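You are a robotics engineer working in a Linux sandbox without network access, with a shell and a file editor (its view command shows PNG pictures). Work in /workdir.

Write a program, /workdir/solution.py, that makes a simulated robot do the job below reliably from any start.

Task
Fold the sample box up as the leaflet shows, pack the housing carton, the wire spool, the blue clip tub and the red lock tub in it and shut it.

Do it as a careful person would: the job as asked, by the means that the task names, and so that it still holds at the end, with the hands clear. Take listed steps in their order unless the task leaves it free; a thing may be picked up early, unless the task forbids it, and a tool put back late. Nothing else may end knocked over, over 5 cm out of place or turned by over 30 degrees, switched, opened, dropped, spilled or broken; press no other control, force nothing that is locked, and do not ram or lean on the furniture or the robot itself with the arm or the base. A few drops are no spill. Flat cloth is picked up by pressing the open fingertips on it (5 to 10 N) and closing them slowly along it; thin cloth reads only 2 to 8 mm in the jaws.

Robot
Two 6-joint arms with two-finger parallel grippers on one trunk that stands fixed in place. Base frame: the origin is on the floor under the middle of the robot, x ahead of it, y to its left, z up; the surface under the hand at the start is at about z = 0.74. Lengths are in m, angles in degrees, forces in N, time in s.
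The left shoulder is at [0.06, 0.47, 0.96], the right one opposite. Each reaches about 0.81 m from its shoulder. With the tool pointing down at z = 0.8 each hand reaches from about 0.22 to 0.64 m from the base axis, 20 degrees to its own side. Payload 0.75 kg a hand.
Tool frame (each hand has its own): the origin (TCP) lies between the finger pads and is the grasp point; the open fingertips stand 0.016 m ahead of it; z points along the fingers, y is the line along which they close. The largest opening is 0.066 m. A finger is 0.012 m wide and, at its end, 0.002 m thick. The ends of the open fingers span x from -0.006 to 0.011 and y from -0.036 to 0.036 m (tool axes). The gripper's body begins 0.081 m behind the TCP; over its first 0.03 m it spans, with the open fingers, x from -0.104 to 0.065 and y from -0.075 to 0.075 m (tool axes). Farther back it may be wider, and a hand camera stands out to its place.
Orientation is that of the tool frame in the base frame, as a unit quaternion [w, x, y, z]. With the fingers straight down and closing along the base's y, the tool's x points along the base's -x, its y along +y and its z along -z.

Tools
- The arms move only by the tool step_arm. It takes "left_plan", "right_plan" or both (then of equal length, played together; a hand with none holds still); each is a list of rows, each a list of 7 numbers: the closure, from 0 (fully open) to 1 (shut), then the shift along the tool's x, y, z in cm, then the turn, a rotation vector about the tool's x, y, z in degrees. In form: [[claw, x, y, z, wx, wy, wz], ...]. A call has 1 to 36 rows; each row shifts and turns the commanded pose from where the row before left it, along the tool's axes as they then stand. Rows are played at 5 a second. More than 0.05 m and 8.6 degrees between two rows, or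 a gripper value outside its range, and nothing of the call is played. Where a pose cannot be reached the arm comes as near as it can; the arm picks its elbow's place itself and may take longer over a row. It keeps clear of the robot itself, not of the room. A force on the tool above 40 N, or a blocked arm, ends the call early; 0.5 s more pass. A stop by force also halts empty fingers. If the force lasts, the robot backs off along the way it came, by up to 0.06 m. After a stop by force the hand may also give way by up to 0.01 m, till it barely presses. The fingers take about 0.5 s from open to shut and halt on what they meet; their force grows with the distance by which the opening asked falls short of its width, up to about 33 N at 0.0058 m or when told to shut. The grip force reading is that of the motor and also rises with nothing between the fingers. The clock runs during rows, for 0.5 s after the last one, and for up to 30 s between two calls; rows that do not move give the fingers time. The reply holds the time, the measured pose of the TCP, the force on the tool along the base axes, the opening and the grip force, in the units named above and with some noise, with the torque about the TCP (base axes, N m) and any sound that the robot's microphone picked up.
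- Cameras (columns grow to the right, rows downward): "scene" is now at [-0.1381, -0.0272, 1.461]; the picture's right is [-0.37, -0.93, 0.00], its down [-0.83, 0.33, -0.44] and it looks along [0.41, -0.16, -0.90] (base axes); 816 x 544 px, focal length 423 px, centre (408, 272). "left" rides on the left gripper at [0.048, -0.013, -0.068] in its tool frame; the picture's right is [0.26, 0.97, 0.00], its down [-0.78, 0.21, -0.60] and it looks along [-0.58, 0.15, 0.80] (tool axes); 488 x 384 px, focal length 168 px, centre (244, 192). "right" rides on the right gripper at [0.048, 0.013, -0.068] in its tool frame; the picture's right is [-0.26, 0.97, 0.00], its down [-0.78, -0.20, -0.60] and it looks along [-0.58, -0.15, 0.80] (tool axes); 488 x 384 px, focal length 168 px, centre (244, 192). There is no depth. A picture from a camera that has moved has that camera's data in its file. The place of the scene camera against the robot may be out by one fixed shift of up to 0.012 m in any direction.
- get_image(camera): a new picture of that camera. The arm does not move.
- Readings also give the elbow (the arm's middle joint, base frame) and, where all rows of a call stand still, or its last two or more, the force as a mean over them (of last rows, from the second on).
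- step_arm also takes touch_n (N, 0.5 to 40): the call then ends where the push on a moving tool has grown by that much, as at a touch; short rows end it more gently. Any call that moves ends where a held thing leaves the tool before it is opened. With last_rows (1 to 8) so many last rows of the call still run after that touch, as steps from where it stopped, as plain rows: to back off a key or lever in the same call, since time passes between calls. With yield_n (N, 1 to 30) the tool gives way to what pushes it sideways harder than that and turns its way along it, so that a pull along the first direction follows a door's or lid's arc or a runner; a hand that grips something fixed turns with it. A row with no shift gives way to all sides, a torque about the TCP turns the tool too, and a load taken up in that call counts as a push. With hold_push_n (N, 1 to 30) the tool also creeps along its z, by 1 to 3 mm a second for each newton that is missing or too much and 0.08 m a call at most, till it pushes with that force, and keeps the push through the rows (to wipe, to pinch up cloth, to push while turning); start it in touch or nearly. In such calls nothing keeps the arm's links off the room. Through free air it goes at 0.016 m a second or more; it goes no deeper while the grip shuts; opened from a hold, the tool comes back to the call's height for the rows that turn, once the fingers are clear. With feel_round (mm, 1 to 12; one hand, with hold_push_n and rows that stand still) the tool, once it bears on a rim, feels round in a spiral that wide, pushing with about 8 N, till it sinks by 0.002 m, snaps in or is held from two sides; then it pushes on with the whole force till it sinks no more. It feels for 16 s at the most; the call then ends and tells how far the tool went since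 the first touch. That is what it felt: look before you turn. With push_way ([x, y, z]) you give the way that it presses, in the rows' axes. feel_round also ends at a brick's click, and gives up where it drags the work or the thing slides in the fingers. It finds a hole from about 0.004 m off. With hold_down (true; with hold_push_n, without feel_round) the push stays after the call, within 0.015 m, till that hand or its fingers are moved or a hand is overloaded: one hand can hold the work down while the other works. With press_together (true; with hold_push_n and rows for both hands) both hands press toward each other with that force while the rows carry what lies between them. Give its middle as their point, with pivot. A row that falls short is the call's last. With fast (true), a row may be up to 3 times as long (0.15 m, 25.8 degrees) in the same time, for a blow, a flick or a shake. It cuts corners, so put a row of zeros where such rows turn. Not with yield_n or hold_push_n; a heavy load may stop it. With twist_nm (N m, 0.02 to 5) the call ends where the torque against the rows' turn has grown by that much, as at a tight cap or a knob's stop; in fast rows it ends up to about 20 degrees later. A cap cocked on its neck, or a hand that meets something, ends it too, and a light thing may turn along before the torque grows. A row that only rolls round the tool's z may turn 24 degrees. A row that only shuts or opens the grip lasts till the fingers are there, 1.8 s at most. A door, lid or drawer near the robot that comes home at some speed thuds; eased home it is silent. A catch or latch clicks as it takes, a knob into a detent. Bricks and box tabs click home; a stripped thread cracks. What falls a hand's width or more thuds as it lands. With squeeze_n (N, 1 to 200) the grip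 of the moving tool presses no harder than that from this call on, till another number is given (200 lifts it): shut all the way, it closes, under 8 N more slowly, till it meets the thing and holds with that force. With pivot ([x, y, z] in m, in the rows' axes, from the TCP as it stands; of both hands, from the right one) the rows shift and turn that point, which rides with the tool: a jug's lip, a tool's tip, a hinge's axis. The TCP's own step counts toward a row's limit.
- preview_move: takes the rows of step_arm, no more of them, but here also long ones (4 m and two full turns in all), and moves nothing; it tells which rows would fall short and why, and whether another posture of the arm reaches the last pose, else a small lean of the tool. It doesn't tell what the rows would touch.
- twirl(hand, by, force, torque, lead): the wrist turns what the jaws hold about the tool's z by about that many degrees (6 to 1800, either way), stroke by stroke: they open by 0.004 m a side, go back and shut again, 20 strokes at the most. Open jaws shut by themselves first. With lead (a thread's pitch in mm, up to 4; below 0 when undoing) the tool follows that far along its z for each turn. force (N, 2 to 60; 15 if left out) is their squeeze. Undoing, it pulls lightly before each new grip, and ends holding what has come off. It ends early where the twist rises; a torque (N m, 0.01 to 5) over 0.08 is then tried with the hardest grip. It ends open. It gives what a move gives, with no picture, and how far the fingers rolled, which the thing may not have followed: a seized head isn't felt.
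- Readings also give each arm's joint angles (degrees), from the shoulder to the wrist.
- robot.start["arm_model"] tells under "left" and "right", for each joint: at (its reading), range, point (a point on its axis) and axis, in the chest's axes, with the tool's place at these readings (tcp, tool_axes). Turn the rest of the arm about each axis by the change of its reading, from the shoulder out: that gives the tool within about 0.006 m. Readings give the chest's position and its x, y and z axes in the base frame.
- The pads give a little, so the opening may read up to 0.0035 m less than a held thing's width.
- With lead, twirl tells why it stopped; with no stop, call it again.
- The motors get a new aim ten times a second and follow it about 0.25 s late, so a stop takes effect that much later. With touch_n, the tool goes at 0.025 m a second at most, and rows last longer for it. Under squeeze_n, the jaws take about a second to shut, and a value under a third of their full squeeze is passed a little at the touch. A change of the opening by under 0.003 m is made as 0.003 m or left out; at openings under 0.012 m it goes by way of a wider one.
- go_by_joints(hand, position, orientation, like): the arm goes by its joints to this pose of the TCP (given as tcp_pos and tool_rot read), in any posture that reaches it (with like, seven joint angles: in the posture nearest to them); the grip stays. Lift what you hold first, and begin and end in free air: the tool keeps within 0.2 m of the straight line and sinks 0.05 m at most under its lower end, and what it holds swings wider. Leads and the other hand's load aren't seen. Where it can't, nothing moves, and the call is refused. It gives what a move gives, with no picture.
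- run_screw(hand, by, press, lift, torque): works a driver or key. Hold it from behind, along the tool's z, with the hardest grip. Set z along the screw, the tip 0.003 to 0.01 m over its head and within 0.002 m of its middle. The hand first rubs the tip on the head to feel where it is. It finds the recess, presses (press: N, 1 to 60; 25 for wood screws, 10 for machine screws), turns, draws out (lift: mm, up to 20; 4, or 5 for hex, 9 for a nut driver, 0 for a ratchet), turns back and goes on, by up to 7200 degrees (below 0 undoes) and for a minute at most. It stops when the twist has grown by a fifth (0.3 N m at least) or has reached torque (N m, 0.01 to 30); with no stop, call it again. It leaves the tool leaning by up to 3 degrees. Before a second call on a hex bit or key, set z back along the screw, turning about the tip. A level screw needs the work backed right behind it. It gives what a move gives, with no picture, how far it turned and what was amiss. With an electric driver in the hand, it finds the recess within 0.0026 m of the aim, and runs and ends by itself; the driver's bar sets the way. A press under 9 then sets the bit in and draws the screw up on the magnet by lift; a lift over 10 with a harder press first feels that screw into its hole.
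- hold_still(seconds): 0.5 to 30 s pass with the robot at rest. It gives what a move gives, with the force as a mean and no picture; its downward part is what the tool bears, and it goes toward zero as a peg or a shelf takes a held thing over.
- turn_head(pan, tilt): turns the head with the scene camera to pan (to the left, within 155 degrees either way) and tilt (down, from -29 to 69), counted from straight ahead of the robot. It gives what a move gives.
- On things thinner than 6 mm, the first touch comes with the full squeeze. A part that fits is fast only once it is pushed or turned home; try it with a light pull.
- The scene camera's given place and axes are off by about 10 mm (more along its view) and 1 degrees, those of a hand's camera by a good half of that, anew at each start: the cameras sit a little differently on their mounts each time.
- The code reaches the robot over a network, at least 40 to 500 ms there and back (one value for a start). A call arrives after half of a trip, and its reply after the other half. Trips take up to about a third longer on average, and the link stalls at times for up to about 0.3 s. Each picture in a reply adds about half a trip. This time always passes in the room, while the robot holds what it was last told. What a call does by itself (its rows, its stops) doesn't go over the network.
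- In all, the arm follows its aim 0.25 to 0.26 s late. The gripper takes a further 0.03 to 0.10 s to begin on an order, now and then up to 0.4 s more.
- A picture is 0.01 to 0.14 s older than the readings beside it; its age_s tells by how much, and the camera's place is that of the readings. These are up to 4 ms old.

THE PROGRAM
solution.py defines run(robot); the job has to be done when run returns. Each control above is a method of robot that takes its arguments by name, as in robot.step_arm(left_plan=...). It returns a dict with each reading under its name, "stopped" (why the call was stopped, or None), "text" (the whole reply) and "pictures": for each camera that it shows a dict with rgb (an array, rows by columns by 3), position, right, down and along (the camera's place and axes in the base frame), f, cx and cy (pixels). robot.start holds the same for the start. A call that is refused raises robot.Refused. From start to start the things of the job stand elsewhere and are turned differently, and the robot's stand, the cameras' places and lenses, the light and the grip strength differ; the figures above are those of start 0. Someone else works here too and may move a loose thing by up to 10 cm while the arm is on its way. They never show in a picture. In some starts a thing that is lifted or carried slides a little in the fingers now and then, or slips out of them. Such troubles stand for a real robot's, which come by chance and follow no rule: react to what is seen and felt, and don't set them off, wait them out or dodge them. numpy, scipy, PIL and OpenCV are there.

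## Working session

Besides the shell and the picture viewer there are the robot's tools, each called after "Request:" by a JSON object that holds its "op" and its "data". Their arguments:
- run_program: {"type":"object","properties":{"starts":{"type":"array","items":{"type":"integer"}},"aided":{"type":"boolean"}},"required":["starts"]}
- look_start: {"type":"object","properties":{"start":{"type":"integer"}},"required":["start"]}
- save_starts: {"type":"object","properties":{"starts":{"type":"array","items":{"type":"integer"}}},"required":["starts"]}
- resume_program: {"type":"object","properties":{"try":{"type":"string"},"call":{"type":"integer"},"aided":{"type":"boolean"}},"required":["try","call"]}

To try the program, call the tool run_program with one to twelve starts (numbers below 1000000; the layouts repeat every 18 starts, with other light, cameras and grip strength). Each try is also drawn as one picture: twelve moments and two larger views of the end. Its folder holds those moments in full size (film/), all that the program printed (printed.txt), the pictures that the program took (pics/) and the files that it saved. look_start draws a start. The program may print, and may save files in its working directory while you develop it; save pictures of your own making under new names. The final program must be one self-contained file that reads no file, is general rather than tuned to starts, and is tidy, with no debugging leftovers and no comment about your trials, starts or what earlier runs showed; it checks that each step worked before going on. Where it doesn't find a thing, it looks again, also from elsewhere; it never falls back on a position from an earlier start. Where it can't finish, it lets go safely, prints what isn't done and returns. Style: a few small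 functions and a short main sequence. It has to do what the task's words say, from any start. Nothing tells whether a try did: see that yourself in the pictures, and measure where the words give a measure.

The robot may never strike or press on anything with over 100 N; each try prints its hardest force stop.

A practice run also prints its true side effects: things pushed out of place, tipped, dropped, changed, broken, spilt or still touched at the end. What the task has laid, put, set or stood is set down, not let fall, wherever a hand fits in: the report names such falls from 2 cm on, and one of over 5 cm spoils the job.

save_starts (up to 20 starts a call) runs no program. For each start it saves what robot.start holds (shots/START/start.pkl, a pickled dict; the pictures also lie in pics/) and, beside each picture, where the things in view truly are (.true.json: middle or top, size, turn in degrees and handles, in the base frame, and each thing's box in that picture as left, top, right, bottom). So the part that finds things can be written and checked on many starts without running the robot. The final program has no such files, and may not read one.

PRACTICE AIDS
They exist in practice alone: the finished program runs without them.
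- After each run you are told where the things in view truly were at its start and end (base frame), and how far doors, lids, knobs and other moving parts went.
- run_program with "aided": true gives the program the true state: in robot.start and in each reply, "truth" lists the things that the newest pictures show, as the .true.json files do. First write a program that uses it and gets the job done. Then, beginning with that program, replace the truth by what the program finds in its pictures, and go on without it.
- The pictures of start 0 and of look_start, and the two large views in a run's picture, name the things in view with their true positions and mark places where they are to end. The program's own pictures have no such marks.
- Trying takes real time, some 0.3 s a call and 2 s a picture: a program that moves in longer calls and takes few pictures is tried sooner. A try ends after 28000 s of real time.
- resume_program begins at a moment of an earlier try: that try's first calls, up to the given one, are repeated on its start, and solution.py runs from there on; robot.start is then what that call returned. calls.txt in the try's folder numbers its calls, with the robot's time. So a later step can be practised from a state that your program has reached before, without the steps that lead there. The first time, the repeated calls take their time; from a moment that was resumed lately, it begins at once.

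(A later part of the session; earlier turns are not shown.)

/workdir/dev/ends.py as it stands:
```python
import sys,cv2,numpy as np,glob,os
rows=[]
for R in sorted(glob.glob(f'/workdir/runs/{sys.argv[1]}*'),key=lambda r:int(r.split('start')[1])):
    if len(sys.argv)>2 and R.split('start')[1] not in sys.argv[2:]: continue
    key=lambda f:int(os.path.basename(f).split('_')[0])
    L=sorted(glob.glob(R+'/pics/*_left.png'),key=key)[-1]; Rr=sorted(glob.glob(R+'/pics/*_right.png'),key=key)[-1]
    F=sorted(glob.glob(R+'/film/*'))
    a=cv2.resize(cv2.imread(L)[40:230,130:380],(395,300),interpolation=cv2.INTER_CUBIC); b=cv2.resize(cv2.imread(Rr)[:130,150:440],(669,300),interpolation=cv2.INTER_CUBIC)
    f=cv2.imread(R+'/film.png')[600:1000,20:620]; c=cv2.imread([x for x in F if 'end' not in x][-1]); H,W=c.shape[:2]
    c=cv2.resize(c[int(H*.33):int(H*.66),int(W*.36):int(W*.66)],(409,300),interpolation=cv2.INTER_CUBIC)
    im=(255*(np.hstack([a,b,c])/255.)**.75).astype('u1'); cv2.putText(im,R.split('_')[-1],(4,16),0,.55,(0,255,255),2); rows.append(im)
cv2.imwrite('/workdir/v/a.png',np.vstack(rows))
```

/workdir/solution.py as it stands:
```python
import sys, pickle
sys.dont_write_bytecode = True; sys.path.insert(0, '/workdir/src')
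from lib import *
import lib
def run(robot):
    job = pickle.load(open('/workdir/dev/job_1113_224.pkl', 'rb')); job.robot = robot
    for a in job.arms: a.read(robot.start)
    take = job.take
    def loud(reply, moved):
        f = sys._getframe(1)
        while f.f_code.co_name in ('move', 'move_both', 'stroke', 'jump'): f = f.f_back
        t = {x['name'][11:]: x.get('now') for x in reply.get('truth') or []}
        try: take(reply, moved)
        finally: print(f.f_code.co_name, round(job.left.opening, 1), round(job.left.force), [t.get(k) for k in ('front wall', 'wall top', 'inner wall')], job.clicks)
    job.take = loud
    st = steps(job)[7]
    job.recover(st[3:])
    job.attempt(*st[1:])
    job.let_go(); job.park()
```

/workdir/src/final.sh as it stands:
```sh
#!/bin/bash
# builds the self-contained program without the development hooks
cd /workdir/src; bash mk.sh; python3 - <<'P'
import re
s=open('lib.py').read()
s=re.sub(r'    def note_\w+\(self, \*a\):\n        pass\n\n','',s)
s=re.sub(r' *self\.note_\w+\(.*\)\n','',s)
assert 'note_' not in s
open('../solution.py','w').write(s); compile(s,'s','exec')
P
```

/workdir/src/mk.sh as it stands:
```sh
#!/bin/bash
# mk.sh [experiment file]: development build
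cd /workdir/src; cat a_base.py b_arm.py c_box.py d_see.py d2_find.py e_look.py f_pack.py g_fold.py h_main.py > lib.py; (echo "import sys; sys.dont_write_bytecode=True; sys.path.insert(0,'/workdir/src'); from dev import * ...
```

Request:
{"op": "resume_program", "data": {"try": "081_start1113", "call": 224, "aided": true}}

```text
start 1113: the program ran to its end; ended at 558 s after 30 calls; force stops 0; side effects: none; picture: runs/084_start1113/film.png
truly, at the start (base frame, m): sample box middle [0.397, -0.085, 0.741], turned 154.0 degrees; housing carton middle [0.427, 0.2, 0.751], turned 137.0 degrees; sample box inside top [0.396, -0.087, 0.743], turned 154.0 degrees; wire spool middle [0.561, 0.115, 0.751], turned 86.0 degrees; blue clip tub middle [0.521, 0.298, 0.751], turned 116.0 degrees; red lock tub middle [0.502, 0.197, 0.751], turned 92.0 degrees; sample box right side middle [0.298, -0.037, 0.741], turned to 0.0 degrees (shut 90.0, open 0.0); sample box back wall middle [0.351, -0.18, 0.741], turned to -0.0 degrees (shut 90.0, open 0.0); sample box right back ear middle [0.252, -0.131, 0.741], turned to 0.0 degrees (shut 90.0, open 0.0); black test lead middle [0.398, 0.429, 0.743]; sample box front wall middle [0.444, 0.009, 0.741], turned to -0.0 degrees (shut 90.0, open 0.0); sample box right front ear middle [0.346, 0.06, 0.741], turned to -0.0 degrees (shut 90.0, open 0.0); sample box left side middle [0.496, -0.134, 0.741], turned to 0.0 degrees (shut 90.0, open 0.0); black lead plug middle [0.517, 0.406, 0.746], turned -90.0 degrees; sample box left back ear middle [0.449, -0.228, 0.741], turned to 0.0 degrees (shut 90.0, open 0.0); sample box wall top middle [0.456, 0.033, 0.741], turned to -0.0 degrees (shut 90.0, open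 0.0)
truly, at the end (base frame, m): sample box middle [0.342, -0.031, 0.742], turned 179.0 degrees; housing carton middle [0.427, 0.2, 0.751], turned 137.0 degrees; sample box inside top [0.342, -0.033, 0.743], turned 179.0 degrees; wire spool middle [0.561, 0.115, 0.751], turned 86.0 degrees; blue clip tub middle [0.521, 0.298, 0.751], turned 116.0 degrees; red lock tub middle [0.502, 0.197, 0.751], turned 92.0 degrees; sample box lid flap middle [0.337, -0.332, 0.742], turned to 0.1 degrees (shut 90.0, open 0.0); black test lead middle [0.398, 0.429, 0.743]; sample box right lid wing middle [0.238, -0.238, 0.742], turned to 0.1 degrees (shut 90.0, open 0.0); red test lead middle [0.398, 0.527, 0.743]; sample box lid middle [0.338, -0.237, 0.741], turned to 0.1 degrees (shut 90.0, open 0.0); orange t-shirt middle [0.461, -0.549, 0.77], its own corners (two of the hem, then the upper outer ends) [[0.407, -0.567, 0.741], [0.419, -0.504, 0.741], [0.448, -0.453, 0.741], [0.507, -0.571, 0.745]], the middle of its top edge [0.45, -0.496, 0.771], 21% lying open; sample box left lid wing middle [0.438, -0.241, 0.742], turned to 0.2 degrees (shut 90.0, open 0.0); black lead plug middle [0.517, 0.406, 0.746], turned -90.0 degrees; black lead plug middle [0.517, 0.452, 0.746], turned -90.0 degrees; red lead plug middle [0.517, 0.504, 0.746], turned -90.0 degrees
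truly, parts that move: sample box right side turns from 90 (shut) to 0 (open) degrees: 0 at the start, 0 to 90 on the way, 89.3 at the end; sample box back wall turns from 90 (shut) to 0 (open) degrees: -0 at the start, -0.8 to 0.3 on the way, -0.1 at the end; sample box right back ear turns from 90 (shut) to 0 (open) degrees: 0 at the start, 0 to 89.5 on the way, 89.4 at the end; sample box front wall turns from 90 (shut) to 0 (open) degrees: -0 at the start, -0 to 90 on the way, 89.4 at the end; sample box right front ear turns from 90 (shut) to 0 (open) degrees: -0 at the start, -0 to -0 on the way, -0 at the end; sample box left side turns from 90 (shut) to 0 (open) degrees: 0 at the start, 0 to 89.4 on the way, 89.3 at the end; sample box left back ear turns from 90 (shut) to 0 (open) degrees: 0 at the start, 0 to 89.1 on the way, 89.1 at the end; sample box wall top turns from 90 (shut) to 0 (open) degrees: -0 at the start, -0 to 90.8 on the way, 90.8 at the end
release 59.8 9 [89.5, 70.1, 105.9] 0
let_go 59.8 7 [89.5, 70.1, 105.8] 0
let_go 59.8 7 [89.5, 70.2, 105.7] 0
park 59.8 11 [89.5, 70.2, 105.7] 0
park 59.8 8 [None, None, None] 0
inspect 59.8 19 [89.5, 70.2, 105.7] 0
park 59.8 11 [None, None, None] 0
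fold_front 59.8 5 [89.5, 70.2, 105.7] 0
pin 59.8 6 [89.5, 70.2, 105.7] 0
pin 59.8 5 [89.5, 70.2, 105.7] 0
pin 59.8 4 [89.5, 70.1, 105.7] 0
straddle_front 39.9 7 [89.5, 70.1, 105.6] 0
pinch_front 8.4 22 [90.0, 70.3, 109.8] 0
seat_tabs 21.3 7 [89.7, 72.7, 106.0] 0
seat_tabs 24.5 11 [89.6, 80.3, 100.2] 2
seat_tabs 22.4 6 [89.6, 80.0, 100.3] 2
release 60.2 7 [89.5, 79.7, 99.3] 2
unpin 60.2 7 [89.5, 79.7, 99.3] 2
park 60.2 6 [89.5, 79.7, 99.3] 2
inspect 60.2 7 [89.5, 79.7, 99.3] 2
fold_front 0.0 25 [89.4, 90.2, 88.9] 2
fold_front 59.8 7 [89.4, 90.8, 88.3] 2
release 59.8 16 [89.4, 90.8, 88.3] 2
let_go 59.8 23 [89.4, 90.8, 88.3] 2
park 59.8 10 [None, None, None] 2
```

```bash
cd /workdir && bash src/final.sh && cp solution.py keep/v3.py && sed -n 998,1184p solution.py && sed -n 1236,1284p solution.py && sed -n 1332,1380p solution.py && sed -n 1568,1715p solution.py
```

```text
def facing(place, arm):
    """A pose at this place whose -y points to the arm's shoulder."""
    dx, dy, _ = arm.shoulder - place
    return shift(*place) @ turn(Z, np.degrees(np.arctan2(dx, -dy)))


def holding(lean, tilt):
    """The hand round a part at the origin, closing along x and leaning to -y and to x."""
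    return shift(z=7 + 0.4 * abs(tilt)) @ turn(X, lean) @ turn(Y, tilt) @ tip(-1)


class Packer(Looker):
    """Clears the parts out of the box's way and packs them."""

    def places(self, but=None):
        return [pose[:3, 3] for name, pose in self.parts.items() if name != but]

    def stretch(self, name, arm):
        return distance(self.parts[name][:3, 3], arm.shoulder)

    def off_box(self):
        return clearance(shadow(self.box, PLAN, ABOVE))

    def crowding(self, places, outward):
        """How near the camera and the motor of a hand at these places come to bulky things."""
        cells = [(places + span * outward - PLAN[0, 0])[..., 1::-1] / CELL for span in (-80, 60)]
        return sum((40 - sample(self.headroom, cell)).clip(0) for cell in cells)

    def carriage(self, start, goal):
        """A part's way from one pose to another, as low as the things on the table allow."""
        edges, way = self.box.standing(), []
        for pose in [blend(start, goal, t) for t in np.linspace(0, 1, 9)]:
            near = edges[distance(edges, pose[:3, 3]) < 80]
            way.append(shift(z=near[:, 2].max(initial=TABLE + HEIGHT) + 12 - pose[2, 3]) @ pose)
        return [start, *way, goal]

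    def choose_grip(self, arm, name, goal, leans=LEANS):
        """How to turn the hand on a part, and hold it, so that it can be taken to the goal."""
        part, edges = self.parts[name], self.box.standing()
        straight = facing(part[:3, 3], arm)
        poses = ([straight @ turn(Z, yaw) for yaw in range(-120, 121, 20)] if PARTS[name][1]
                 else [part @ turn(Z, yaw) for yaw in (90, -90)])

        def cost(pose):
            room = min(min(distance(edges, finger).min(initial=99) - 8,
                           distance(self.places(name), finger).min() - 28)
                       for finger in apply(pose, [36 * X, -36 * X]))
            crowding = self.crowding(pose[None, :3, 3], pose[:3, 1]).item()
            return abs(rotvec(inv(straight) @ pose)[2]) + 20 * max(0, 10 - room) + 4 * crowding

        poses = sorted(poses, key=cost)[:3]
        for tilts, lean, pose in product([[0], [10, -10]], leans, poses):
            for hold in [holding(lean, tilt) for tilt in tilts]:
                way = [shift(z=70) @ pose, *self.carriage(pose, goal)]
                if arm.margin([step @ hold for step in way]) > 7:
                    return pose, hold
        return None

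    def spot(self, arm, name, level, within=110):
        """Update a part's place from the hand's picture; returns by how much it changed."""
        before = self.parts.pop(name)
        pose = find_part(self.picture(arm), name, shift(*before[:2, 3], level), within)
        need(pose is not None, f"the {name} is not where it should be")
        self.parts[name] = pose
        return distance(pose[:3, 3], before[:3, 3])

    def pick(self, arm, name, goal, leans):
        """Look at a part from above and grip it; returns its pose and the hand's hold on it."""
        for _ in range(3):
            grip = self.choose_grip(arm, name, goal, leans)
            need(grip, f"the {name} is out of reach")
            pose, hold = grip
            self.jump(arm, shift(z=85) @ pose @ hold)
            self.move(arm, Step(shift(z=65) @ pose @ hold, OPEN))
            if self.spot(arm, name, pose[2, 3]) < 25:
                break
        seen = self.parts[name]
        error = 0 if PARTS[name][1] else (rotvec(inv(pose) @ seen)[2] % 180) - 90
        pose = pose_of((pose @ turn(Z, error))[:3, :3], seen[:3, 3])
        self.move(arm, Step(shift(z=35) @ pose @ hold), Step(pose @ hold, pace=10), Step(rows=2))
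        need(arm.pose[2, 3] < arm.aim[2, 3] + 7, f"a finger came down on the {name}")
        self.move(arm, Step(gap=0, rows=4), Step(rows=2))
        need(-8 < arm.opening - 2 * PARTS[name][0][1] < 4, f"the hand missed the {name}")
        return pose, hold

    def move_part(self, arm, name, goal, leans=LEANS):
        self.park(self.left if arm is self.right else self.right)
        pose, hold = self.pick(arm, name, goal, leans)
        way = [step @ hold for step in self.carriage(pose, goal)]
        arm.way_back = way[-2::-1]
        self.move(arm, Step(way[1], pace=12), *map(Step, way[2:-1]),
                  Step(shift(z=25) @ way[-1], pace=12), Step(rows=2))
        need(arm.opening > 25, f"the {name} was lost on the way")
        if arm.pose[2, 3] > arm.aim[2, 3] + 7:
            self.shunned.append(goal[:3, 3])
            raise Trouble(f"something is in the way of the {name}")
        self.move(arm, Step(shift(z=-1) @ way[-1], pace=8), Step(rows=2))
        arm.way_back, self.parts[name] = [], goal @ turn(Z, 90)
        self.move(arm, Step(gap=arm.opening + 13, rows=3), Step(rows=1),
                  Step(shift(z=30) @ way[-1], pace=12), Step(shift(z=80) @ way[-1]), Step(gap=OPEN))

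    def relocate(self, arm, name, allowed, cost=0):
        """Move a part to the best bare place of those allowed; False if this hand cannot."""
        open_table, reach = clearance(~self.table), distance(PLAN, arm.shoulder)
        apart = np.min([distance(PLAN, place) for place in self.places(name) + self.shunned], 0)
        way = distance(PLAN, self.parts[name][:3, 3])
        crowding = self.crowding(PLAN, unit((PLAN - arm.shoulder) * (1, 1, 0)))
        allowed = (allowed & (open_table > 40) & (apart > 60) & (way > 10) & (crowding < 15)
                   & (reach < 672) & (PLAN[..., 0] > 285) & (self.off_box() > 40))
        cost = (cost + 0.1 * way + 0.7 * (70 - open_table).clip(0) + 2 * (70 - apart).clip(0)
                + crowding + (np.abs(reach - 430) - 100).clip(0))
        goal = facing(PLAN.reshape(-1, 3)[(cost + 1e6 * ~allowed).argmin()], arm)
        if not (allowed.any() and self.choose_grip(arm, name, goal)):
            return False
        self.move_part(arm, name, goal)
        return True

    def room(self, stations):
        """Where on PLAN a part would be in the way of the box or the hands at these stations."""
        taken = np.zeros(PLAN.shape[:2], bool)
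        for start, end in zip([self.box] + stations, stations):
            for t in np.linspace(0, 1, 6):
                taken |= shadow(Box(blend(start.pose, end.pose, t), start.angles), PLAN, ABOVE)
        x, y, _ = np.moveaxis(apply(inv(stations[-1].pose), PLAN), -1, 0)
        return (clearance(taken) < 30) | (np.abs(x + 20) < 85) & (y > 0) & (y < 270)

    def clear_way(self, stations):
        """Move loose parts out of the room; a hand that cannot puts them where the other can."""
        room, middle = self.room(stations), distance(PLAN, (360, 0))
        choices = list(product([[clearance(room) > 14], [middle < 90, middle]], self.arms))
        for _ in range(2 * len(PARTS)):
            names = [name for name in self.loose(30)
                     if room.flat[distance(PLAN, self.parts[name][:3, 3]).argmin()]]
            if not names:
                return self.park()
            name = min(names, key=lambda name: self.stretch(name, self.left))
            need(any(self.relocate(arm, name, *where) for where, arm in choices),
                 f"there is no room for the {name}")
        raise Trouble("the parts could not be cleared away")

    def loose(self, slack=0):
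        """The parts that do not lie in the tray, clear of its walls."""
        places = {name: apply(inv(self.box.pose), self.parts[name][:3, 3]) for name in PARTS}
        return [name for name, (x, y, _) in places.items() if not self.packed and (
            self.box.angles["front"] < 80 or abs(x) > 50 + slack or abs(y + 5) > 44 + slack)]

    def free_slot(self, arm, name):
        """The free place in the tray farthest from the arm, and how the hand may lean there."""
        side = np.sign(arm.shoulder[1])
        spots = grid((0, -4, CARD / 2), (44, 38), 2).reshape(-1, 3)
        cost = np.min([distance(spots, slot) for slot in SLOTS], 0) + spots @ (-0.02, 0.1 * side, 0)
        for place in apply(inv(self.box.pose), self.places(name)):
            cost += 5 * (60 - distance(spots, place)).clip(0)
        spot = spots[cost.argmin()]
        slot = levelled(self.box.pose) @ shift(*spot) @ turn(Z, 90 + 90 * side)
        return slot, LEANS[:4] if side * spot[1] < -20 else LEANS[:3]

    def stow(self, name):
        """Put a part in the tray and see that it lies there, or else bring it nearer."""
        arms = sorted(self.arms, key=lambda arm: self.stretch(name, arm))
        for arm in arms:
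            slot, leans = self.free_slot(arm, name)
            if self.choose_grip(arm, name, slot, leans):
                self.move_part(arm, name, slot, leans)
                return self.spot(arm, name, TABLE + CARD, 12)
        need(any(self.relocate(arm, name, distance(PLAN, arm.shoulder) < 590) for arm in arms),
             f"the {name} is out of reach")

    def pack(self):
        """Put the parts in the tray, one after the other."""
        self.inspect(self.left, 20)
        self.headroom = np.minimum(self.headroom, self.off_box() + 15)
        for _ in range(3 * len(PARTS)):
            if self.loose():
                self.stow(self.loose()[0])
        need(not self.loose(), f"not in the box: {', '.join(self.loose())}")
        self.packed = True


# ---------------------------------------------------------------- folding

SIDES = ["near side", "far side"]
FRONT_EARS = ["far front ear", "near front ear"]
BACK_EARS = ["near back ear", "far back ear"]
WINGS = ["far wing", "near wing"]

    def hold_side(self, arm, name, along):
        def held(camera):
            return pinching(self.box.frame(name, 88), 24, along, camera)

        camera = arm.easiest({c: [held(c)] for c in (1, -1)})
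        self.grasp(arm, lambda: held(camera))

    def carry(self, arm, goal):
        """Move the box that the hand holds."""
        end = goal @ inv(levelled(self.box.pose)) @ arm.aim
        self.move(arm, Step(shift(z=2) @ end, pace=12), Step(end))
        self.box = Box(goal, self.box.angles)

    def slide(self, goal):
        """Press the open fingertips on the blank and drag it."""
        arm = self.right
        spots = [shift(0, y, CARD / 2) @ turn(Z, 90) @ tip() for y in (-45, -200)]
        spot = next((spot for spot in spots if arm.margin(
            [shift(z=90) @ self.box.pose @ spot, self.box.pose @ spot, goal @ spot]) > 7), None)
        need(spot is not None, "the box is out of reach")
        self.jump(arm, shift(z=90) @ self.box.pose @ spot)
        self.move(arm, Step(shift(z=70) @ self.box.pose @ spot, OPEN))
        self.see(arm)
        self.move(arm, Step(self.box.pose @ spot, pace=12), Step(push=9, rows=3),
                  Step(goal @ spot, pace=10), Step(rows=2), Step(push=0, rows=2),
                  Step(shift(z=90) @ goal @ spot))
        self.box = Box(goal, self.box.angles)

    def bring(self, goal):
        """Get the box to where the next folds are made; the flat blank can't be turned."""
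        walls = [name for name in SIDES if self.box.angles[name] > 50]
        for _ in range(4):
            if not walls:
                goal = lying(*goal[:2, 3], rotvec(self.box.pose)[2])
            lid_is_up = self.box.angles["back"] + self.box.angles["lid"] > 60
            if lid_is_up or strides(inv(goal) @ self.box.pose, 20, 8) < 1:
                return
            if walls:
                self.hold_side(self.right, walls[0], 30 if walls[0] == "near side" else -50)
                self.carry(self.right, goal)
                self.release(self.right)
            else:
                self.slide(goal)
            self.take_stock()
        raise Trouble("the box could not be moved")

    # the side walls

    def fold_side(self, name, along, camera, goal):
        """Work a side wall up from the table, fold it over and take the box to the goal by it."""
        if self.box.angles[name] > 58:
            return
        arm, height = self.right, 45 + self.box.angles[name] / 3
        over = self.box.frame(name, 0) @ shift(25, along, height) @ tip(camera)
        self.jump(arm, shift(z=25) @ over)
        self.move(arm, Step(over, OPEN))
        self.see(arm)
        for _ in range(8):
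            if self.box.angles[name] < 26:
                self.flip(arm, name, along, camera)
        need(self.box.angles[name] >= 26, f"the {name} would not come up")
        reach = self.take_wall(arm, name, along, camera)
        self.roll(arm, lambda angle: pinching(self.box.frame(name, angle), reach, along, camera),
                  75, 136, 88, 20, 3)
        self.expect([name], 76)
        self.carry(arm, goal)
        self.release(arm)
        self.see(arm, maybe(name, 40))
        self.stays_folded(name, 58)

    def square_side(self, arm, name):
        """Roll a side wall over by its rim and press it on, so that it springs back to square."""
        along = -60 * np.sign(PANELS[name][1][0])

        def held(angle, camera):
            return pinching(self.box.frame(name, angle), 36, along, camera)

        def pressing(angle):
            place = self.box.frame(name, angle) @ shift(36, along, -CARD / 2)
            return Step(place @ turn(Y, angle - 40) @ tip(camera, 6.5), 13, 3, pace=4)

        camera = arm.easiest({c: [held(86, c), held(130, c)] for c in (1, -1)})
        self.grasp(arm, lambda: held(86, camera))
        self.move(arm, *[Step(held(angle, camera), push=2) for angle in sweep(88, 130)],
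                  pressing(130), pressing(144), pressing(157), Step(rows=25))
        self.move(arm, pressing(144), pressing(130), Step(held(130, camera), 0, 2, rows=2),
                  Step(rows=2), *[Step(held(angle, camera)) for angle in sweep(130, 88)],
                  Step(push=0))
        self.holds(arm)
        self.expect([name], 88)
        self.creased.add(name)
        self.release(arm)
        self.see(arm, maybe(name, 70))
        self.stays_folded(name, 75)

    # the ears


    def fold_wing(self, name):
        """Pinch a wing from its front end and roll it right over, so that it stays square."""
        arm, up = self.right, np.sign(PANELS[name][3][0][1])

        def held(angle, camera, **angles):
            wing = self.box.bent(**angles).frame(name, angle)
            return pinching(wing, 31, 121 * up, camera, 74 * up)

        start, back = self.box.angles[name], 47 - self.box.angles["lid"]
        camera = arm.easiest({c: [held(start, c), *[held(a, c, back=back) for a in (70, 165, 90)]]
                              for c in (1, -1)})
        self.grasp(arm, lambda: held(start, camera))
        self.roll(arm, lambda angle: held(angle, camera, back=back), start, 165, 95, 40)
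        self.move(arm, Step(held(90, camera)))
        self.expect([name], 90)
        self.release(arm, 30)
        self.see_lid()
        need(self.box.angles[name] > 78, f"the {name} does not stay folded")

    def fold_flap(self):
        """Pinch the flap, lay the lid back on the table and roll the flap over."""
        arm = self.right

        def held(back, lid, flap, camera):
            return pinching(self.box.bent(back=back, lid=lid).frame("flap", flap), 16, 0, camera)

        def resting():
            return [self.box.angles[name] for name in ("back", "lid", "flap")]

        camera = arm.easiest({c: [held(*resting(), c), held(3, 0, 80, c), held(3, 0, 125, c)]
                              for c in (1, -1)})
        self.grasp(arm, lambda: held(*resting(), camera))
        self.move(arm, *[Step(held(*way, camera)) for way in between(resting(), (3, 0, 80), 13)])
        self.roll(arm, lambda angle: held(2, 0, angle, camera), 80, 125, 120, push=3)
        self.move(arm, *[Step(held(*way, camera)) for way in between((3, 0, 120), (28, 4, 72), 11)])
        self.box = self.box.bent(back=14, lid=2, flap=72)
        self.release(arm, 40)
        self.see_lid()
        need(self.box.angles["flap"] > 55, "the flap does not stay folded")

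    def swing(self, angle):
        """Turn the tray about the left hand's hold on its front wall."""
        self.move(self.left, Step(push=0))
        self.carry(self.left, levelled(self.box.pose) @ nudge([0, 0, 0, 0, 0, angle], (0, 78, 0)))
        self.move(self.left, Step(push=12, rows=2))

    def fold_lid(self):
        """Raise the back wall and fold the lid's wings and flap, the left hand holding the tray."""
        left = self.left
        self.inspect(left, 20)
        self.grasp(left, lambda: self.at_front(-3.4, 20, 0, 0), 3)
        if self.box.angles["back"] < 25 and min(self.box.angles[name] for name in WINGS) < 78:
            self.raise_back()
        self.move(left, Step(push=12, rows=2))
        if self.box.angles["far wing"] < 78:
            self.fold_wing("far wing")
        angle = np.clip((320 - apply(self.box.pose, (-82, -250, 0))[0]) / 5.7, 0, 15)
        self.swing(angle)
        self.see_lid()
        if self.box.angles["near wing"] < 78:
            self.fold_wing("near wing")
        if self.box.angles["flap"] < 55:
            self.fold_flap()
        self.swing(-angle)
        self.release(left, 30)

    # shutting

    def poking(self, name, reach, depth, lean, camera=1, **angles):
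        """The shut fingers at a panel's outer face, the hand leaning to the box's front."""
        place = apply(self.box.bent(**angles).frame(name), (reach, 0, -depth))
        place[2] = max(place[2], TABLE + 7)
        return pose_of(self.box.pose[:3, :3], place) @ turn(X, -lean) @ turn(Z, 90) @ tip(camera)

    def behind_lid(self, back, lid, reach, lean, camera):
        """The right hand at the lid's outer face, its fingers' flanks clear of the lid's end."""
        depth = 2.5 + (154.4 - reach) * np.tan(np.radians(max(0, 102 - lean - back - lid)))
        return self.poking("lid", reach, depth, -lean, camera, back=back, lid=lid)

    def guiding(self, lid, flap, reach):
        """The left fingertips at the flap's outer face."""
        return Step(self.poking("flap", reach, 2.5, 45, back=90, lid=lid, flap=flap), 0, 0, pace=8)

    def raise_lid(self):
        """The left hand holds the tray while the right pushes the lid up; returns its way on."""
        left, right = self.arms
        rest, outward = self.box.angles["lid"], self.box.pose[:3, 1]
        way = [(self.box.angles["back"] - 5, rest, 140, 45), (50, rest, 135, 42), (88, 0, 125, 35),
               (90, 20, 100, 30), (90, 44, 55, 22), (90, 68, 55, 20), (90, 79, 55, 20),
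               (90, 84, 55, 20), (90, 88, 55, 20)]
        camera = right.easiest({c: [self.behind_lid(*place, c) for place in way] for c in (1, -1)})
        legs = [[Step(self.behind_lid(*place, camera), 0) for place in between(start, end, 7)]
                for start, end in zip(way, way[1:])]
        anchor, start = self.poking("top", 4, 1.5, 42), self.behind_lid(*way[0], camera)
        aside = shift(*-45 * outward) @ start
        self.jump(left, shift(z=50) @ anchor)
        self.move(left, Step(gap=0), Step(anchor, pace=10),
                  Step(push=-3 * outward - 14 * Z, rows=3))
        self.jump(right, shift(z=90) @ aside)
        self.move(right, Step(aside, 0, pace=12), Step(start, pace=10), *sum(legs[:4], []))
        return legs[4:]

    def push_lid(self):
        """The right hand pushes the lid down while the left guides the flap in."""
        left, right = self.arms
        over, down, tucked, home = self.raise_lid()
        tucked, home = tucked[-1].pose, home[-1].pose
        self.move(left, Step(push=0, rows=2), self.guiding(68, 55, 60))
        self.move(right, *over)
        self.move(left, self.guiding(66, 50, 26),
                  *[self.guiding(65, angle, 26) for angle in sweep(60, 112)])
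        self.move_both({
            right: down,
            left: [self.guiding(*place) for place in between((65, 112, 26), (75, 109, 27), 7)]})
        self.move_both({right: [Step(tucked, push=4, rows=4), Step(rows=2)],
                        left: [Step(rows=3), self.guiding(84, 95, 8)._replace(rows=3)]})
        need(right.pose[2, 3] < right.aim[2, 3] + 4.5, "the flap did not go in")
        self.move(left, self.guiding(79, 30, 50))
        self.move(right, Step(home, rows=4), Step(rows=15), Step(push=0),
                  Step(shift(z=15) @ home, pace=3))
        self.unpin(right)
        self.park(right)

    def is_shut(self, slack):
        return self.box.angles["back"] + self.box.angles["lid"] > 180 - slack

    def shut(self):
        """Shut the lid, press it flush with the front wall and see from behind that it stays so."""
        left, right = self.arms
        self.inspect(left, 20)
        if not self.is_shut(15):
            self.push_lid()
        seam = self.box.pose @ shift(0, 70, 48.5) @ turn(Z, 90) @ tip()
        self.jump(left, shift(z=70) @ seam)
        self.move(left, Step(shift(z=45) @ seam, 14), Step(seam, pace=5), Step(push=8, rows=3),
                  Step(rows=25), Step(push=0), Step(shift(z=15) @ seam, pace=3),
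                  Step(shift(z=70) @ seam, 60))
        self.park()
        self.box = self.box.bent(back=88, lid=92, flap=88)
        behind = shift(50, -130, 150) @ turn(Z, -15) @ turn(X, 55) @ tip(-1)
        self.jump(right, self.box.pose @ behind)
        self.move(right, Step(gap=OPEN, rows=3))
        seen = self.glance(right, maybe("back, lid", (88, 75)))
        need(seen and self.is_shut(6), "the lid does not stay shut")


# ---------------------------------------------------------------- the job
```

```bash
cd /workdir && md5sum solution.py keep/v3.py; awk 'length>100' solution.py | wc -l; grep -n "open(\|pickle\|note_" solution.py | head
```

```text
b15088c1adda8d29cb08c6715b2e5c86  solution.py
b15088c1adda8d29cb08c6715b2e5c86  keep/v3.py
0
```

Request:
{"op": "run_program", "data": {"starts": [1131,1200,1315,1406,1515,1606]}}

```text
start 1131: the program ran to its end; ended at 851 s after 377 calls; force stops 0; side effects: none; picture: runs/085_start1131/film.png
truly, at the start (base frame, m): sample box middle [0.397, -0.085, 0.741], turned 154.0 degrees; housing carton middle [0.427, 0.2, 0.751], turned 137.0 degrees; sample box inside top [0.396, -0.087, 0.743], turned 154.0 degrees; wire spool middle [0.561, 0.115, 0.751], turned 86.0 degrees; blue clip tub middle [0.521, 0.298, 0.751], turned 116.0 degrees; red lock tub middle [0.502, 0.197, 0.751], turned 92.0 degrees; black lead plug middle [0.517, 0.406, 0.746], turned -90.0 degrees; black test lead middle [0.398, 0.429, 0.743]; black lead plug middle [0.517, 0.452, 0.746], turned -90.0 degrees; sample box right side middle [0.298, -0.037, 0.741], turned to 0.0 degrees (shut 90.0, open 0.0); sample box back wall middle [0.351, -0.18, 0.741], turned to -0.0 degrees (shut 90.0, open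 0.0); sample box right back ear middle [0.252, -0.131, 0.741], turned to 0.0 degrees (shut 90.0, open 0.0); red lead plug middle [0.517, 0.504, 0.746], turned -90.0 degrees; sample box front wall middle [0.444, 0.009, 0.741], turned to -0.0 degrees (shut 90.0, open 0.0); sample box right front ear middle [0.346, 0.06, 0.741], turned to -0.0 degrees (shut 90.0, open 0.0); red test lead middle [0.398, 0.527, 0.743]
truly, at the end (base frame, m): sample box middle [0.347, -0.019, 0.741], turned 177.0 degrees; housing carton middle [0.376, -0.055, 0.754], turned 87.0 degrees; sample box inside top [0.347, -0.021, 0.743], turned 177.0 degrees; wire spool middle [0.312, -0.05, 0.754], turned 28.0 degrees; blue clip tub middle [0.379, 0.009, 0.754], turned 44.0 degrees; red lock tub middle [0.317, 0.013, 0.754], turned 28.0 degrees; black test lead middle [0.398, 0.429, 0.743]; red test lead middle [0.398, 0.527, 0.743]; orange t-shirt middle [0.461, -0.549, 0.77], its own corners (two of the hem, then the upper outer ends) [[0.407, -0.567, 0.741], [0.419, -0.504, 0.741], [0.449, -0.452, 0.741], [0.507, -0.57, 0.745]], the middle of its top edge [0.45, -0.496, 0.771], 21% lying open; black lead plug middle [0.517, 0.406, 0.746], turned -90.0 degrees; black lead plug middle [0.517, 0.452, 0.746], turned -90.0 degrees; red lead plug middle [0.517, 0.504, 0.746], turned -90.0 degrees
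truly, parts that move: sample box right side turns from 90 (shut) to 0 (open) degrees: 0 at the start, 0 to 146.7 on the way, 89.3 at the end; sample box back wall turns from 90 (shut) to 0 (open) degrees: -0 at the start, -4.7 to 90.5 on the way, 87.3 at the end; sample box right back ear turns from 90 (shut) to 0 (open) degrees: 0 at the start, -24.1 to 157.2 on the way, 89.4 at the end; sample box front wall turns from 90 (shut) to 0 (open) degrees: -0 at the start, -1.4 to 90.9 on the way, 89.4 at the end; sample box right front ear turns from 90 (shut) to 0 (open) degrees: -0 at the start, -23.7 to 145.6 on the way, 89.6 at the end; sample box wall top turns from 90 (shut) to 0 (open) degrees: -0 at the start, -0.3 to 97.1 on the way, 89.3 at the end; sample box left side turns from 90 (shut) to 0 (open) degrees: 0 at the start, 0 to 142.1 on the way, 89.2 at the end; sample box left back ear turns from 90 (shut) to 0 (open) degrees: 0 at the start, -12.6 to 155.8 on the way, 89.4 at the end
The box is folded, packed and shut.

start 1200: the program ran to its end; ended at 865 s after 384 calls; force stops 0; side effects: none; picture: runs/085_start1200/film.png
truly, at the start (base frame, m): sample box middle [0.366, -0.006, 0.741], turned -179.0 degrees; housing carton middle [0.53, 0.3, 0.751], turned 135.0 degrees; sample box inside top [0.366, -0.008, 0.743], turned -179.0 degrees; wire spool middle [0.487, 0.207, 0.751], turned -156.0 degrees; blue clip tub middle [0.384, 0.23, 0.751], turned -55.0 degrees; red lock tub middle [0.291, 0.22, 0.751], turned -56.0 degrees; sample box back wall middle [0.368, -0.111, 0.741], turned to -0.0 degrees (shut 90.0, open 0.0); sample box right back ear middle [0.259, -0.113, 0.741], turned to 0.0 degrees (shut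 90.0, open 0.0); sample box right side middle [0.256, -0.009, 0.741], turned to 0.0 degrees (shut 90.0, open 0.0); sample box left back ear middle [0.478, -0.108, 0.741], turned to 0.0 degrees (shut 90.0, open 0.0); sample box left side middle [0.476, -0.003, 0.741], turned to 0.0 degrees (shut 90.0, open 0.0); sample box lid middle [0.371, -0.211, 0.741], turned to 0.0 degrees (shut 90.0, open 0.0); sample box front wall middle [0.363, 0.099, 0.741], turned to -0.0 degrees (shut 90.0, open 0.0); sample box right lid wing middle [0.271, -0.217, 0.741], turned to 0.0 degrees (shut 90.0, open 0.0); black lead plug middle [0.417, 0.406, 0.746], turned -90.0 degrees; sample box left lid wing middle [0.471, -0.212, 0.741], turned to 0.0 degrees (shut 90.0, open 0.0)
truly, at the end (base frame, m): sample box middle [0.351, -0.029, 0.741], turned 178.0 degrees; housing carton middle [0.381, -0.062, 0.754], turned 87.0 degrees; sample box inside top [0.351, -0.031, 0.743], turned 178.0 degrees; wire spool middle [0.316, -0.058, 0.754], turned 144.0 degrees; blue clip tub middle [0.383, 0.0, 0.754], turned -111.0 degrees; red lock tub middle [0.319, 0.002, 0.754], turned -101.0 degrees; black test lead middle [0.298, 0.429, 0.743]; orange t-shirt middle [0.361, -0.549, 0.77], its own corners (two of the hem, then the upper outer ends) [[0.307, -0.567, 0.741], [0.319, -0.504, 0.741], [0.348, -0.453, 0.741], [0.407, -0.571, 0.745]], the middle of its top edge [0.35, -0.496, 0.771], 21% lying open; red test lead middle [0.298, 0.527, 0.743]; black lead plug middle [0.417, 0.406, 0.746], turned -90.0 degrees; black lead plug middle [0.417, 0.452, 0.746], turned -90.0 degrees; red lead plug middle [0.417, 0.504, 0.746], turned -90.0 degrees; red lead plug middle [0.417, 0.55, 0.746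], turned -90.0 degrees; green lead plug middle [0.417, 0.602, 0.746], turned -90.0 degrees; sample box right back ear middle [0.288, -0.105, 0.765], turned to 89.4 degrees (shut 90.0, open 0.0); sample box back wall middle [0.348, -0.112, 0.765], turned to 87.3 degrees (shut 90.0, open 0.0)
truly, parts that move: sample box back wall turns from 90 (shut) to 0 (open) degrees: -0 at the start, -4.6 to 90.5 on the way, 87.3 at the end; sample box right back ear turns from 90 (shut) to 0 (open) degrees: 0 at the start, -23.7 to 156.4 on the way, 89.4 at the end; sample box right side turns from 90 (shut) to 0 (open) degrees: 0 at the start, 0 to 146.6 on the way, 89.2 at the end; sample box left back ear turns from 90 (shut) to 0 (open) degrees: 0 at the start, -12.3 to 153.6 on the way, 89.4 at the end; sample box left side turns from 90 (shut) to 0 (open) degrees: 0 at the start, 0 to 142 on the way, 89.2 at the end; sample box lid turns from 90 (shut) to 0 (open) degrees: 0 at the start, -3.7 to 92.7 on the way, 92.6 at the end; sample box front wall turns from 90 (shut) to 0 (open) degrees: -0 at the start, -0.9 to 91 on the way, 89.4 at the end; sample box right lid wing turns from 90 (shut) to 0 (open) degrees: 0 at the start, -1.3 to 147.6 on the way, 87.6 at the end
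The box is folded, packed and shut.

start 1315: the program ran to its end; ended at 827 s after 380 calls; force stops 0; side effects: none; picture: runs/085_start1315/film.png
truly, at the start (base frame, m): sample box middle [0.337, -0.103, 0.741], turned -172.0 degrees; housing carton middle [0.46, 0.242, 0.751], turned 18.0 degrees; sample box inside top [0.338, -0.105, 0.743], turned -172.0 degrees; wire spool middle [0.279, 0.183, 0.751], turned -10.0 degrees; blue clip tub middle [0.364, 0.157, 0.751], turned 83.0 degrees; red lock tub middle [0.591, 0.126, 0.751], turned 45.0 degrees; sample box front wall middle [0.322, 0.001, 0.741], turned to -0.0 degrees (shut 90.0, open 0.0); sample box right side middle [0.228, -0.119, 0.741], turned to 0.0 degrees (shut 90.0, open 0.0); sample box left side middle [0.446, -0.087, 0.741], turned to 0.0 degrees (shut 90.0, open 0.0); sample box back wall middle [0.353, -0.207, 0.741], turned to -0.0 degrees (shut 90.0, open 0.0); sample box wall top middle [0.318, 0.028, 0.741], turned to -0.0 degrees (shut 90.0, open 0.0); sample box right front ear middle [0.213, -0.013, 0.741], turned to -0.0 degrees (shut 90.0, open 0.0); sample box left front ear middle [0.43, 0.019, 0.741], turned to -0.0 degrees (shut 90.0, open 0.0); sample box inner wall middle [0.314, 0.054, 0.741], turned to 0.0 degrees (shut 90.0, open 0.0); sample box right back ear middle [0.244, -0.223, 0.741], turned to 0.0 degrees (shut 90.0, open 0.0); sample box left back ear middle [0.461, -0.191, 0.741], turned to 0.0 degrees (shut 90.0, open 0.0)
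truly, at the end (base frame, m): sample box middle [0.334, -0.03, 0.741], turned 178.0 degrees; housing carton middle [0.363, -0.062, 0.754], turned -93.0 degrees; sample box inside top [0.334, -0.032, 0.743], turned 178.0 degrees; wire spool middle [0.299, -0.064, 0.754], turned -48.0 degrees; blue clip tub middle [0.367, -0.005, 0.754], turned 36.0 degrees; red lock tub middle [0.303, 0.001, 0.754], turned -14.0 degrees; red test lead middle [0.348, 0.427, 0.743]; black test lead middle [0.348, 0.329, 0.743]; red lead plug middle [0.467, 0.404, 0.746], turned -90.0 degrees; red lead plug middle [0.467, 0.45, 0.746], turned -90.0 degrees; black lead plug middle [0.467, 0.352, 0.746], turned -90.0 degrees; green lead plug middle [0.467, 0.502, 0.746], turned -90.0 degrees; orange t-shirt middle [0.411, -0.649, 0.77], its own corners (two of the hem, then the upper outer ends) [[0.357, -0.667, 0.741], [0.369, -0.604, 0.741], [0.398, -0.553, 0.741], [0.457, -0.671, 0.745]], the middle of its top edge [0.4, -0.596, 0.771], 21% lying open; black lead plug middle [0.467, 0.306, 0.746], turned -90.0 degrees; sample box right back ear middle [0.271, -0.106, 0.765], turned to 89.7 degrees (shut 90.0, open 0.0); sample box back wall middle [0.331, -0.113, 0.765], turned to 87.3 degrees (shut 90.0, open 0.0)
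truly, parts that move: sample box front wall turns from 90 (shut) to 0 (open) degrees: -0 at the start, -1.4 to 90.8 on the way, 89.4 at the end; sample box right side turns from 90 (shut) to 0 (open) degrees: 0 at the start, 0 to 146.7 on the way, 89.2 at the end; sample box left side turns from 90 (shut) to 0 (open) degrees: 0 at the start, 0 to 142.2 on the way, 89.2 at the end; sample box back wall turns from 90 (shut) to 0 (open) degrees: -0 at the start, -4.2 to 90.5 on the way, 87.3 at the end; sample box wall top turns from 90 (shut) to 0 (open) degrees: -0 at the start, -0.3 to 97.4 on the way, 88.2 at the end; sample box right front ear turns from 90 (shut) to 0 (open) degrees: -0 at the start, -23.8 to 145.3 on the way, 89.6 at the end; sample box left front ear turns from 90 (shut) to 0 (open) degrees: -0 at the start, -12.4 to 142.4 on the way, 89.6 at the end; sample box inner wall turns from 90 (shut) to 0 (open) degrees: 0 at the start, 0 to 108.4 on the way, 90.9 at the end
The box is folded, packed and shut.

start 1406: the program ran to its end; ended at 920 s after 384 calls; force stops 0; side effects: none; picture: runs/085_start1406/film.png
truly, at the start (base frame, m): sample box middle [0.5, -0.327, 0.741], turned 139.0 degrees; housing carton middle [0.476, 0.084, 0.751], turned -108.0 degrees; sample box inside top [0.499, -0.328, 0.743], turned 139.0 degrees; wire spool middle [0.47, -0.047, 0.751], turned 18.0 degrees; blue clip tub middle [0.369, 0.044, 0.751], turned -155.0 degrees; red lock tub middle [0.601, -0.091, 0.751], turned 124.0 degrees; sample box right side middle [0.417, -0.255, 0.741], turned to 0.0 degrees (shut 90.0, open 0.0); sample box right back ear middle [0.348, -0.334, 0.741], turned to 0.0 degrees (shut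 90.0, open 0.0); sample box back wall middle [0.431, -0.406, 0.741], turned to -0.0 degrees (shut 90.0, open 0.0); sample box right front ear middle [0.487, -0.174, 0.741], turned to -0.0 degrees (shut 90.0, open 0.0); sample box right lid wing middle [0.288, -0.419, 0.741], turned to 0.0 degrees (shut 90.0, open 0.0); sample box front wall middle [0.569, -0.247, 0.741], turned to -0.0 degrees (shut 90.0, open 0.0); sample box lid middle [0.366, -0.482, 0.741], turned to -0.0 degrees (shut 90.0, open 0.0); sample box wall top middle [0.587, -0.227, 0.741], turned to -0.0 degrees (shut 90.0, open 0.0); sample box left side middle [0.583, -0.399, 0.741], turned to 0.0 degrees (shut 90.0, open 0.0); sample box left back ear middle [0.515, -0.478, 0.741], turned to 0.0 degrees (shut 90.0, open 0.0)
truly, at the end (base frame, m): sample box middle [0.381, -0.019, 0.741], turned 180.0 degrees; housing carton middle [0.416, -0.047, 0.754], turned -93.0 degrees; sample box inside top [0.381, -0.021, 0.743], turned 180.0 degrees; wire spool middle [0.353, -0.047, 0.754], turned -23.0 degrees; blue clip tub middle [0.418, 0.015, 0.754], turned 168.0 degrees; red lock tub middle [0.354, 0.017, 0.754], turned 162.0 degrees; red test lead middle [0.448, 0.327, 0.743]; black test lead middle [0.448, 0.229, 0.743]
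truly, parts that move: sample box right side turns from 90 (shut) to 0 (open) degrees: 0 at the start, 0 to 146 on the way, 89.2 at the end; sample box right back ear turns from 90 (shut) to 0 (open) degrees: 0 at the start, -22.4 to 158.3 on the way, 89.5 at the end; sample box back wall turns from 90 (shut) to 0 (open) degrees: -0 at the start, -2.4 to 90.5 on the way, 87.3 at the end; sample box right front ear turns from 90 (shut) to 0 (open) degrees: -0 at the start, -22 to 145.4 on the way, 89.6 at the end; sample box right lid wing turns from 90 (shut) to 0 (open) degrees: 0 at the start, -0.9 to 148.4 on the way, 88.1 at the end; sample box front wall turns from 90 (shut) to 0 (open) degrees: -0 at the start, -3 to 90.9 on the way, 89.4 at the end; sample box lid turns from 90 (shut) to 0 (open) degrees: -0 at the start, -3.5 to 92.8 on the way, 92.8 at the end; sample box wall top turns from 90 (shut) to 0 (open) degrees: -0 at the start, -0.4 to 97.3 on the way, 89.4 at the end
The box is folded, packed and shut.

start 1515: the program ran to its end; ended at 857 s after 394 calls; force stops 0; side effects: none; picture: runs/085_start1515/film.png
truly, at the start (base frame, m): sample box middle [0.35, -0.116, 0.741], turned -158.0 degrees; housing carton middle [0.304, 0.216, 0.751], turned 91.0 degrees; sample box inside top [0.351, -0.117, 0.743], turned -158.0 degrees; wire spool middle [0.548, 0.074, 0.751], turned 131.0 degrees; blue clip tub middle [0.396, 0.13, 0.751], turned -26.0 degrees; red lock tub middle [0.436, 0.231, 0.751], turned -134.0 degrees; black lead plug middle [0.467, 0.306, 0.746], turned -90.0 degrees; black lead plug middle [0.467, 0.352, 0.746], turned -90.0 degrees; black test lead middle [0.348, 0.329, 0.743]; red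 lead plug middle [0.467, 0.404, 0.746], turned -90.0 degrees; red lead plug middle [0.467, 0.45, 0.746], turned -90.0 degrees; red test lead middle [0.348, 0.427, 0.743]; green lead plug middle [0.467, 0.502, 0.746], turned -90.0 degrees; sample box front wall middle [0.311, -0.018, 0.741], turned to -0.0 degrees (shut 90.0, open 0.0); sample box wall top middle [0.301, 0.007, 0.741], turned to -0.0 degrees (shut 90.0, open 0.0); sample box inner wall middle [0.291, 0.031, 0.741], turned to 0.0 degrees (shut 90.0, open 0.0)
truly, at the end (base frame, m): sample box middle [0.336, -0.032, 0.741], turned 176.0 degrees; housing carton middle [0.365, -0.062, 0.754], turned 86.0 degrees; sample box inside top [0.336, -0.034, 0.743], turned 176.0 degrees; wire spool middle [0.301, -0.059, 0.754], turned 77.0 degrees; blue clip tub middle [0.369, 0.0, 0.754], turned -73.0 degrees; red lock tub middle [0.305, 0.002, 0.754], turned 165.0 degrees; red test lead middle [0.348, 0.427, 0.743]; black test lead middle [0.348, 0.329, 0.743]; red lead plug middle [0.467, 0.404, 0.746], turned -90.0 degrees; red lead plug middle [0.467, 0.45, 0.746], turned -90.0 degrees; black lead plug middle [0.467, 0.352, 0.746], turned -90.0 degrees; green lead plug middle [0.467, 0.502, 0.746], turned -90.0 degrees; black lead plug middle [0.467, 0.306, 0.746], turned -90.0 degrees; orange t-shirt middle [0.411, -0.649, 0.77], its own corners (two of the hem, then the upper outer ends) [[0.357, -0.667, 0.741], [0.369, -0.604, 0.741], [0.398, -0.553, 0.741], [0.457, -0.671, 0.745]], the middle of its top edge [0.4, -0.596, 0.771], 21% lying open; sample box right back ear middle [0.27, -0.106, 0.765], turned to 89.4 degrees (shut 90.0, open 0.0); sample box back wall middle [0.33, -0.114, 0.765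], turned to 87.3 degrees (shut 90.0, open 0.0)
truly, parts that move: sample box front wall turns from 90 (shut) to 0 (open) degrees: -0 at the start, -3.2 to 91 on the way, 89.4 at the end; sample box wall top turns from 90 (shut) to 0 (open) degrees: -0 at the start, -0.3 to 97.4 on the way, 89 at the end; sample box inner wall turns from 90 (shut) to 0 (open) degrees: 0 at the start, 0 to 109.4 on the way, 90.1 at the end; sample box right front ear turns from 90 (shut) to 0 (open) degrees: -0 at the start, -24.3 to 145.8 on the way, 89.6 at the end; sample box right side turns from 90 (shut) to 0 (open) degrees: 0 at the start, 0 to 146.9 on the way, 89.2 at the end; sample box left front ear turns from 90 (shut) to 0 (open) degrees: -0 at the start, -13.3 to 142.3 on the way, 89.6 at the end; sample box left side turns from 90 (shut) to 0 (open) degrees: 0 at the start, 0 to 142.6 on the way, 89.2 at the end; sample box back wall turns from 90 (shut) to 0 (open) degrees: -0 at the start, -3.5 to 90.5 on the way, 87.3 at the end
The box is folded, packed and shut.

start 1606: the program ran to its end; ended at 947 s after 373 calls; force stops 0; side effects: none; picture: runs/085_start1606/film.png
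truly, at the start (base frame, m): sample box middle [0.421, -0.126, 0.741], turned 159.0 degrees; housing carton middle [0.322, 0.191, 0.751], turned 9.0 degrees; sample box inside top [0.42, -0.128, 0.743], turned 159.0 degrees; wire spool middle [0.37, 0.294, 0.751], turned -61.0 degrees; blue clip tub middle [0.543, 0.116, 0.751], turned 141.0 degrees; red lock tub middle [0.508, 0.218, 0.751], turned 77.0 degrees; sample box right side middle [0.318, -0.086, 0.741], turned to 0.0 degrees (shut 90.0, open 0.0); sample box right front ear middle [0.358, 0.014, 0.741], turned to -0.0 degrees (shut 90.0, open 0.0); sample box front wall middle [0.459, -0.028, 0.741], turned to -0.0 degrees (shut 90.0, open 0.0); sample box right back ear middle [0.28, -0.184, 0.741], turned to 0.0 degrees (shut 90.0, open 0.0); sample box wall top middle [0.469, -0.003, 0.741], turned to -0.0 degrees (shut 90.0, open 0.0); sample box back wall middle [0.383, -0.224, 0.741], turned to -0.0 degrees (shut 90.0, open 0.0); sample box inner wall middle [0.479, 0.021, 0.741], turned to 0.0 degrees (shut 90.0, open 0.0); sample box left side middle [0.524, -0.166, 0.741], turned to 0.0 degrees (shut 90.0, open 0.0); sample box left front ear middle [0.563, -0.066, 0.741], turned to -0.0 degrees (shut 90.0, open 0.0); black test lead middle [0.348, 0.379, 0.743]
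truly, at the end (base frame, m): sample box middle [0.341, -0.031, 0.741], turned 178.0 degrees; housing carton middle [0.37, -0.068, 0.754], turned -92.0 degrees; sample box inside top [0.341, -0.032, 0.743], turned 178.0 degrees; wire spool middle [0.306, -0.064, 0.754], turned -123.0 degrees; blue clip tub middle [0.373, -0.002, 0.754], turned 85.0 degrees; red lock tub middle [0.31, 0.0, 0.754], turned 14.0 degrees; black test lead middle [0.348, 0.379, 0.743]; red test lead middle [0.348, 0.477, 0.743]; orange t-shirt middle [0.411, -0.599, 0.77], its own corners (two of the hem, then the upper outer ends) [[0.357, -0.617, 0.741], [0.369, -0.554, 0.741], [0.399, -0.502, 0.741], [0.457, -0.62, 0.745]], the middle of its top edge [0.4, -0.546, 0.771], 21% lying open; black lead plug middle [0.467, 0.402, 0.746], turned -90.0 degrees; red lead plug middle [0.467, 0.454, 0.746], turned -90.0 degrees; black lead plug middle [0.467, 0.356, 0.746], turned -90.0 degrees; red lead plug middle [0.467, 0.5, 0.746], turned -90.0 degrees; green lead plug middle [0.467, 0.552, 0.746], turned -90.0 degrees; sample box right back ear middle [0.278, -0.107, 0.765], turned to 89.4 degrees (shut 90.0, open 0.0); sample box back wall middle [0.339, -0.113, 0.765], turned to 87.3 degrees (shut 90.0, open 0.0)
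truly, parts that move: sample box right side turns from 90 (shut) to 0 (open) degrees: 0 at the start, 0 to 145.7 on the way, 89.2 at the end; sample box right front ear turns from 90 (shut) to 0 (open) degrees: -0 at the start, -21.2 to 145.7 on the way, 89.6 at the end; sample box front wall turns from 90 (shut) to 0 (open) degrees: -0 at the start, -2.1 to 91 on the way, 89.4 at the end; sample box right back ear turns from 90 (shut) to 0 (open) degrees: 0 at the start, -21.5 to 157.6 on the way, 89.4 at the end; sample box wall top turns from 90 (shut) to 0 (open) degrees: -0 at the start, -0.3 to 97.5 on the way, 89.7 at the end; sample box back wall turns from 90 (shut) to 0 (open) degrees: -0 at the start, -3 to 90.5 on the way, 87.3 at the end; sample box inner wall turns from 90 (shut) to 0 (open) degrees: 0 at the start, 0 to 107.6 on the way, 89.4 at the end; sample box left side turns from 90 (shut) to 0 (open) degrees: 0 at the start, 0 to 141.1 on the way, 89.2 at the end
The box is folded, packed and shut.
```

```bash
cd /workdir && python3 dev/ends.py 085
```

```text
(no output)
```

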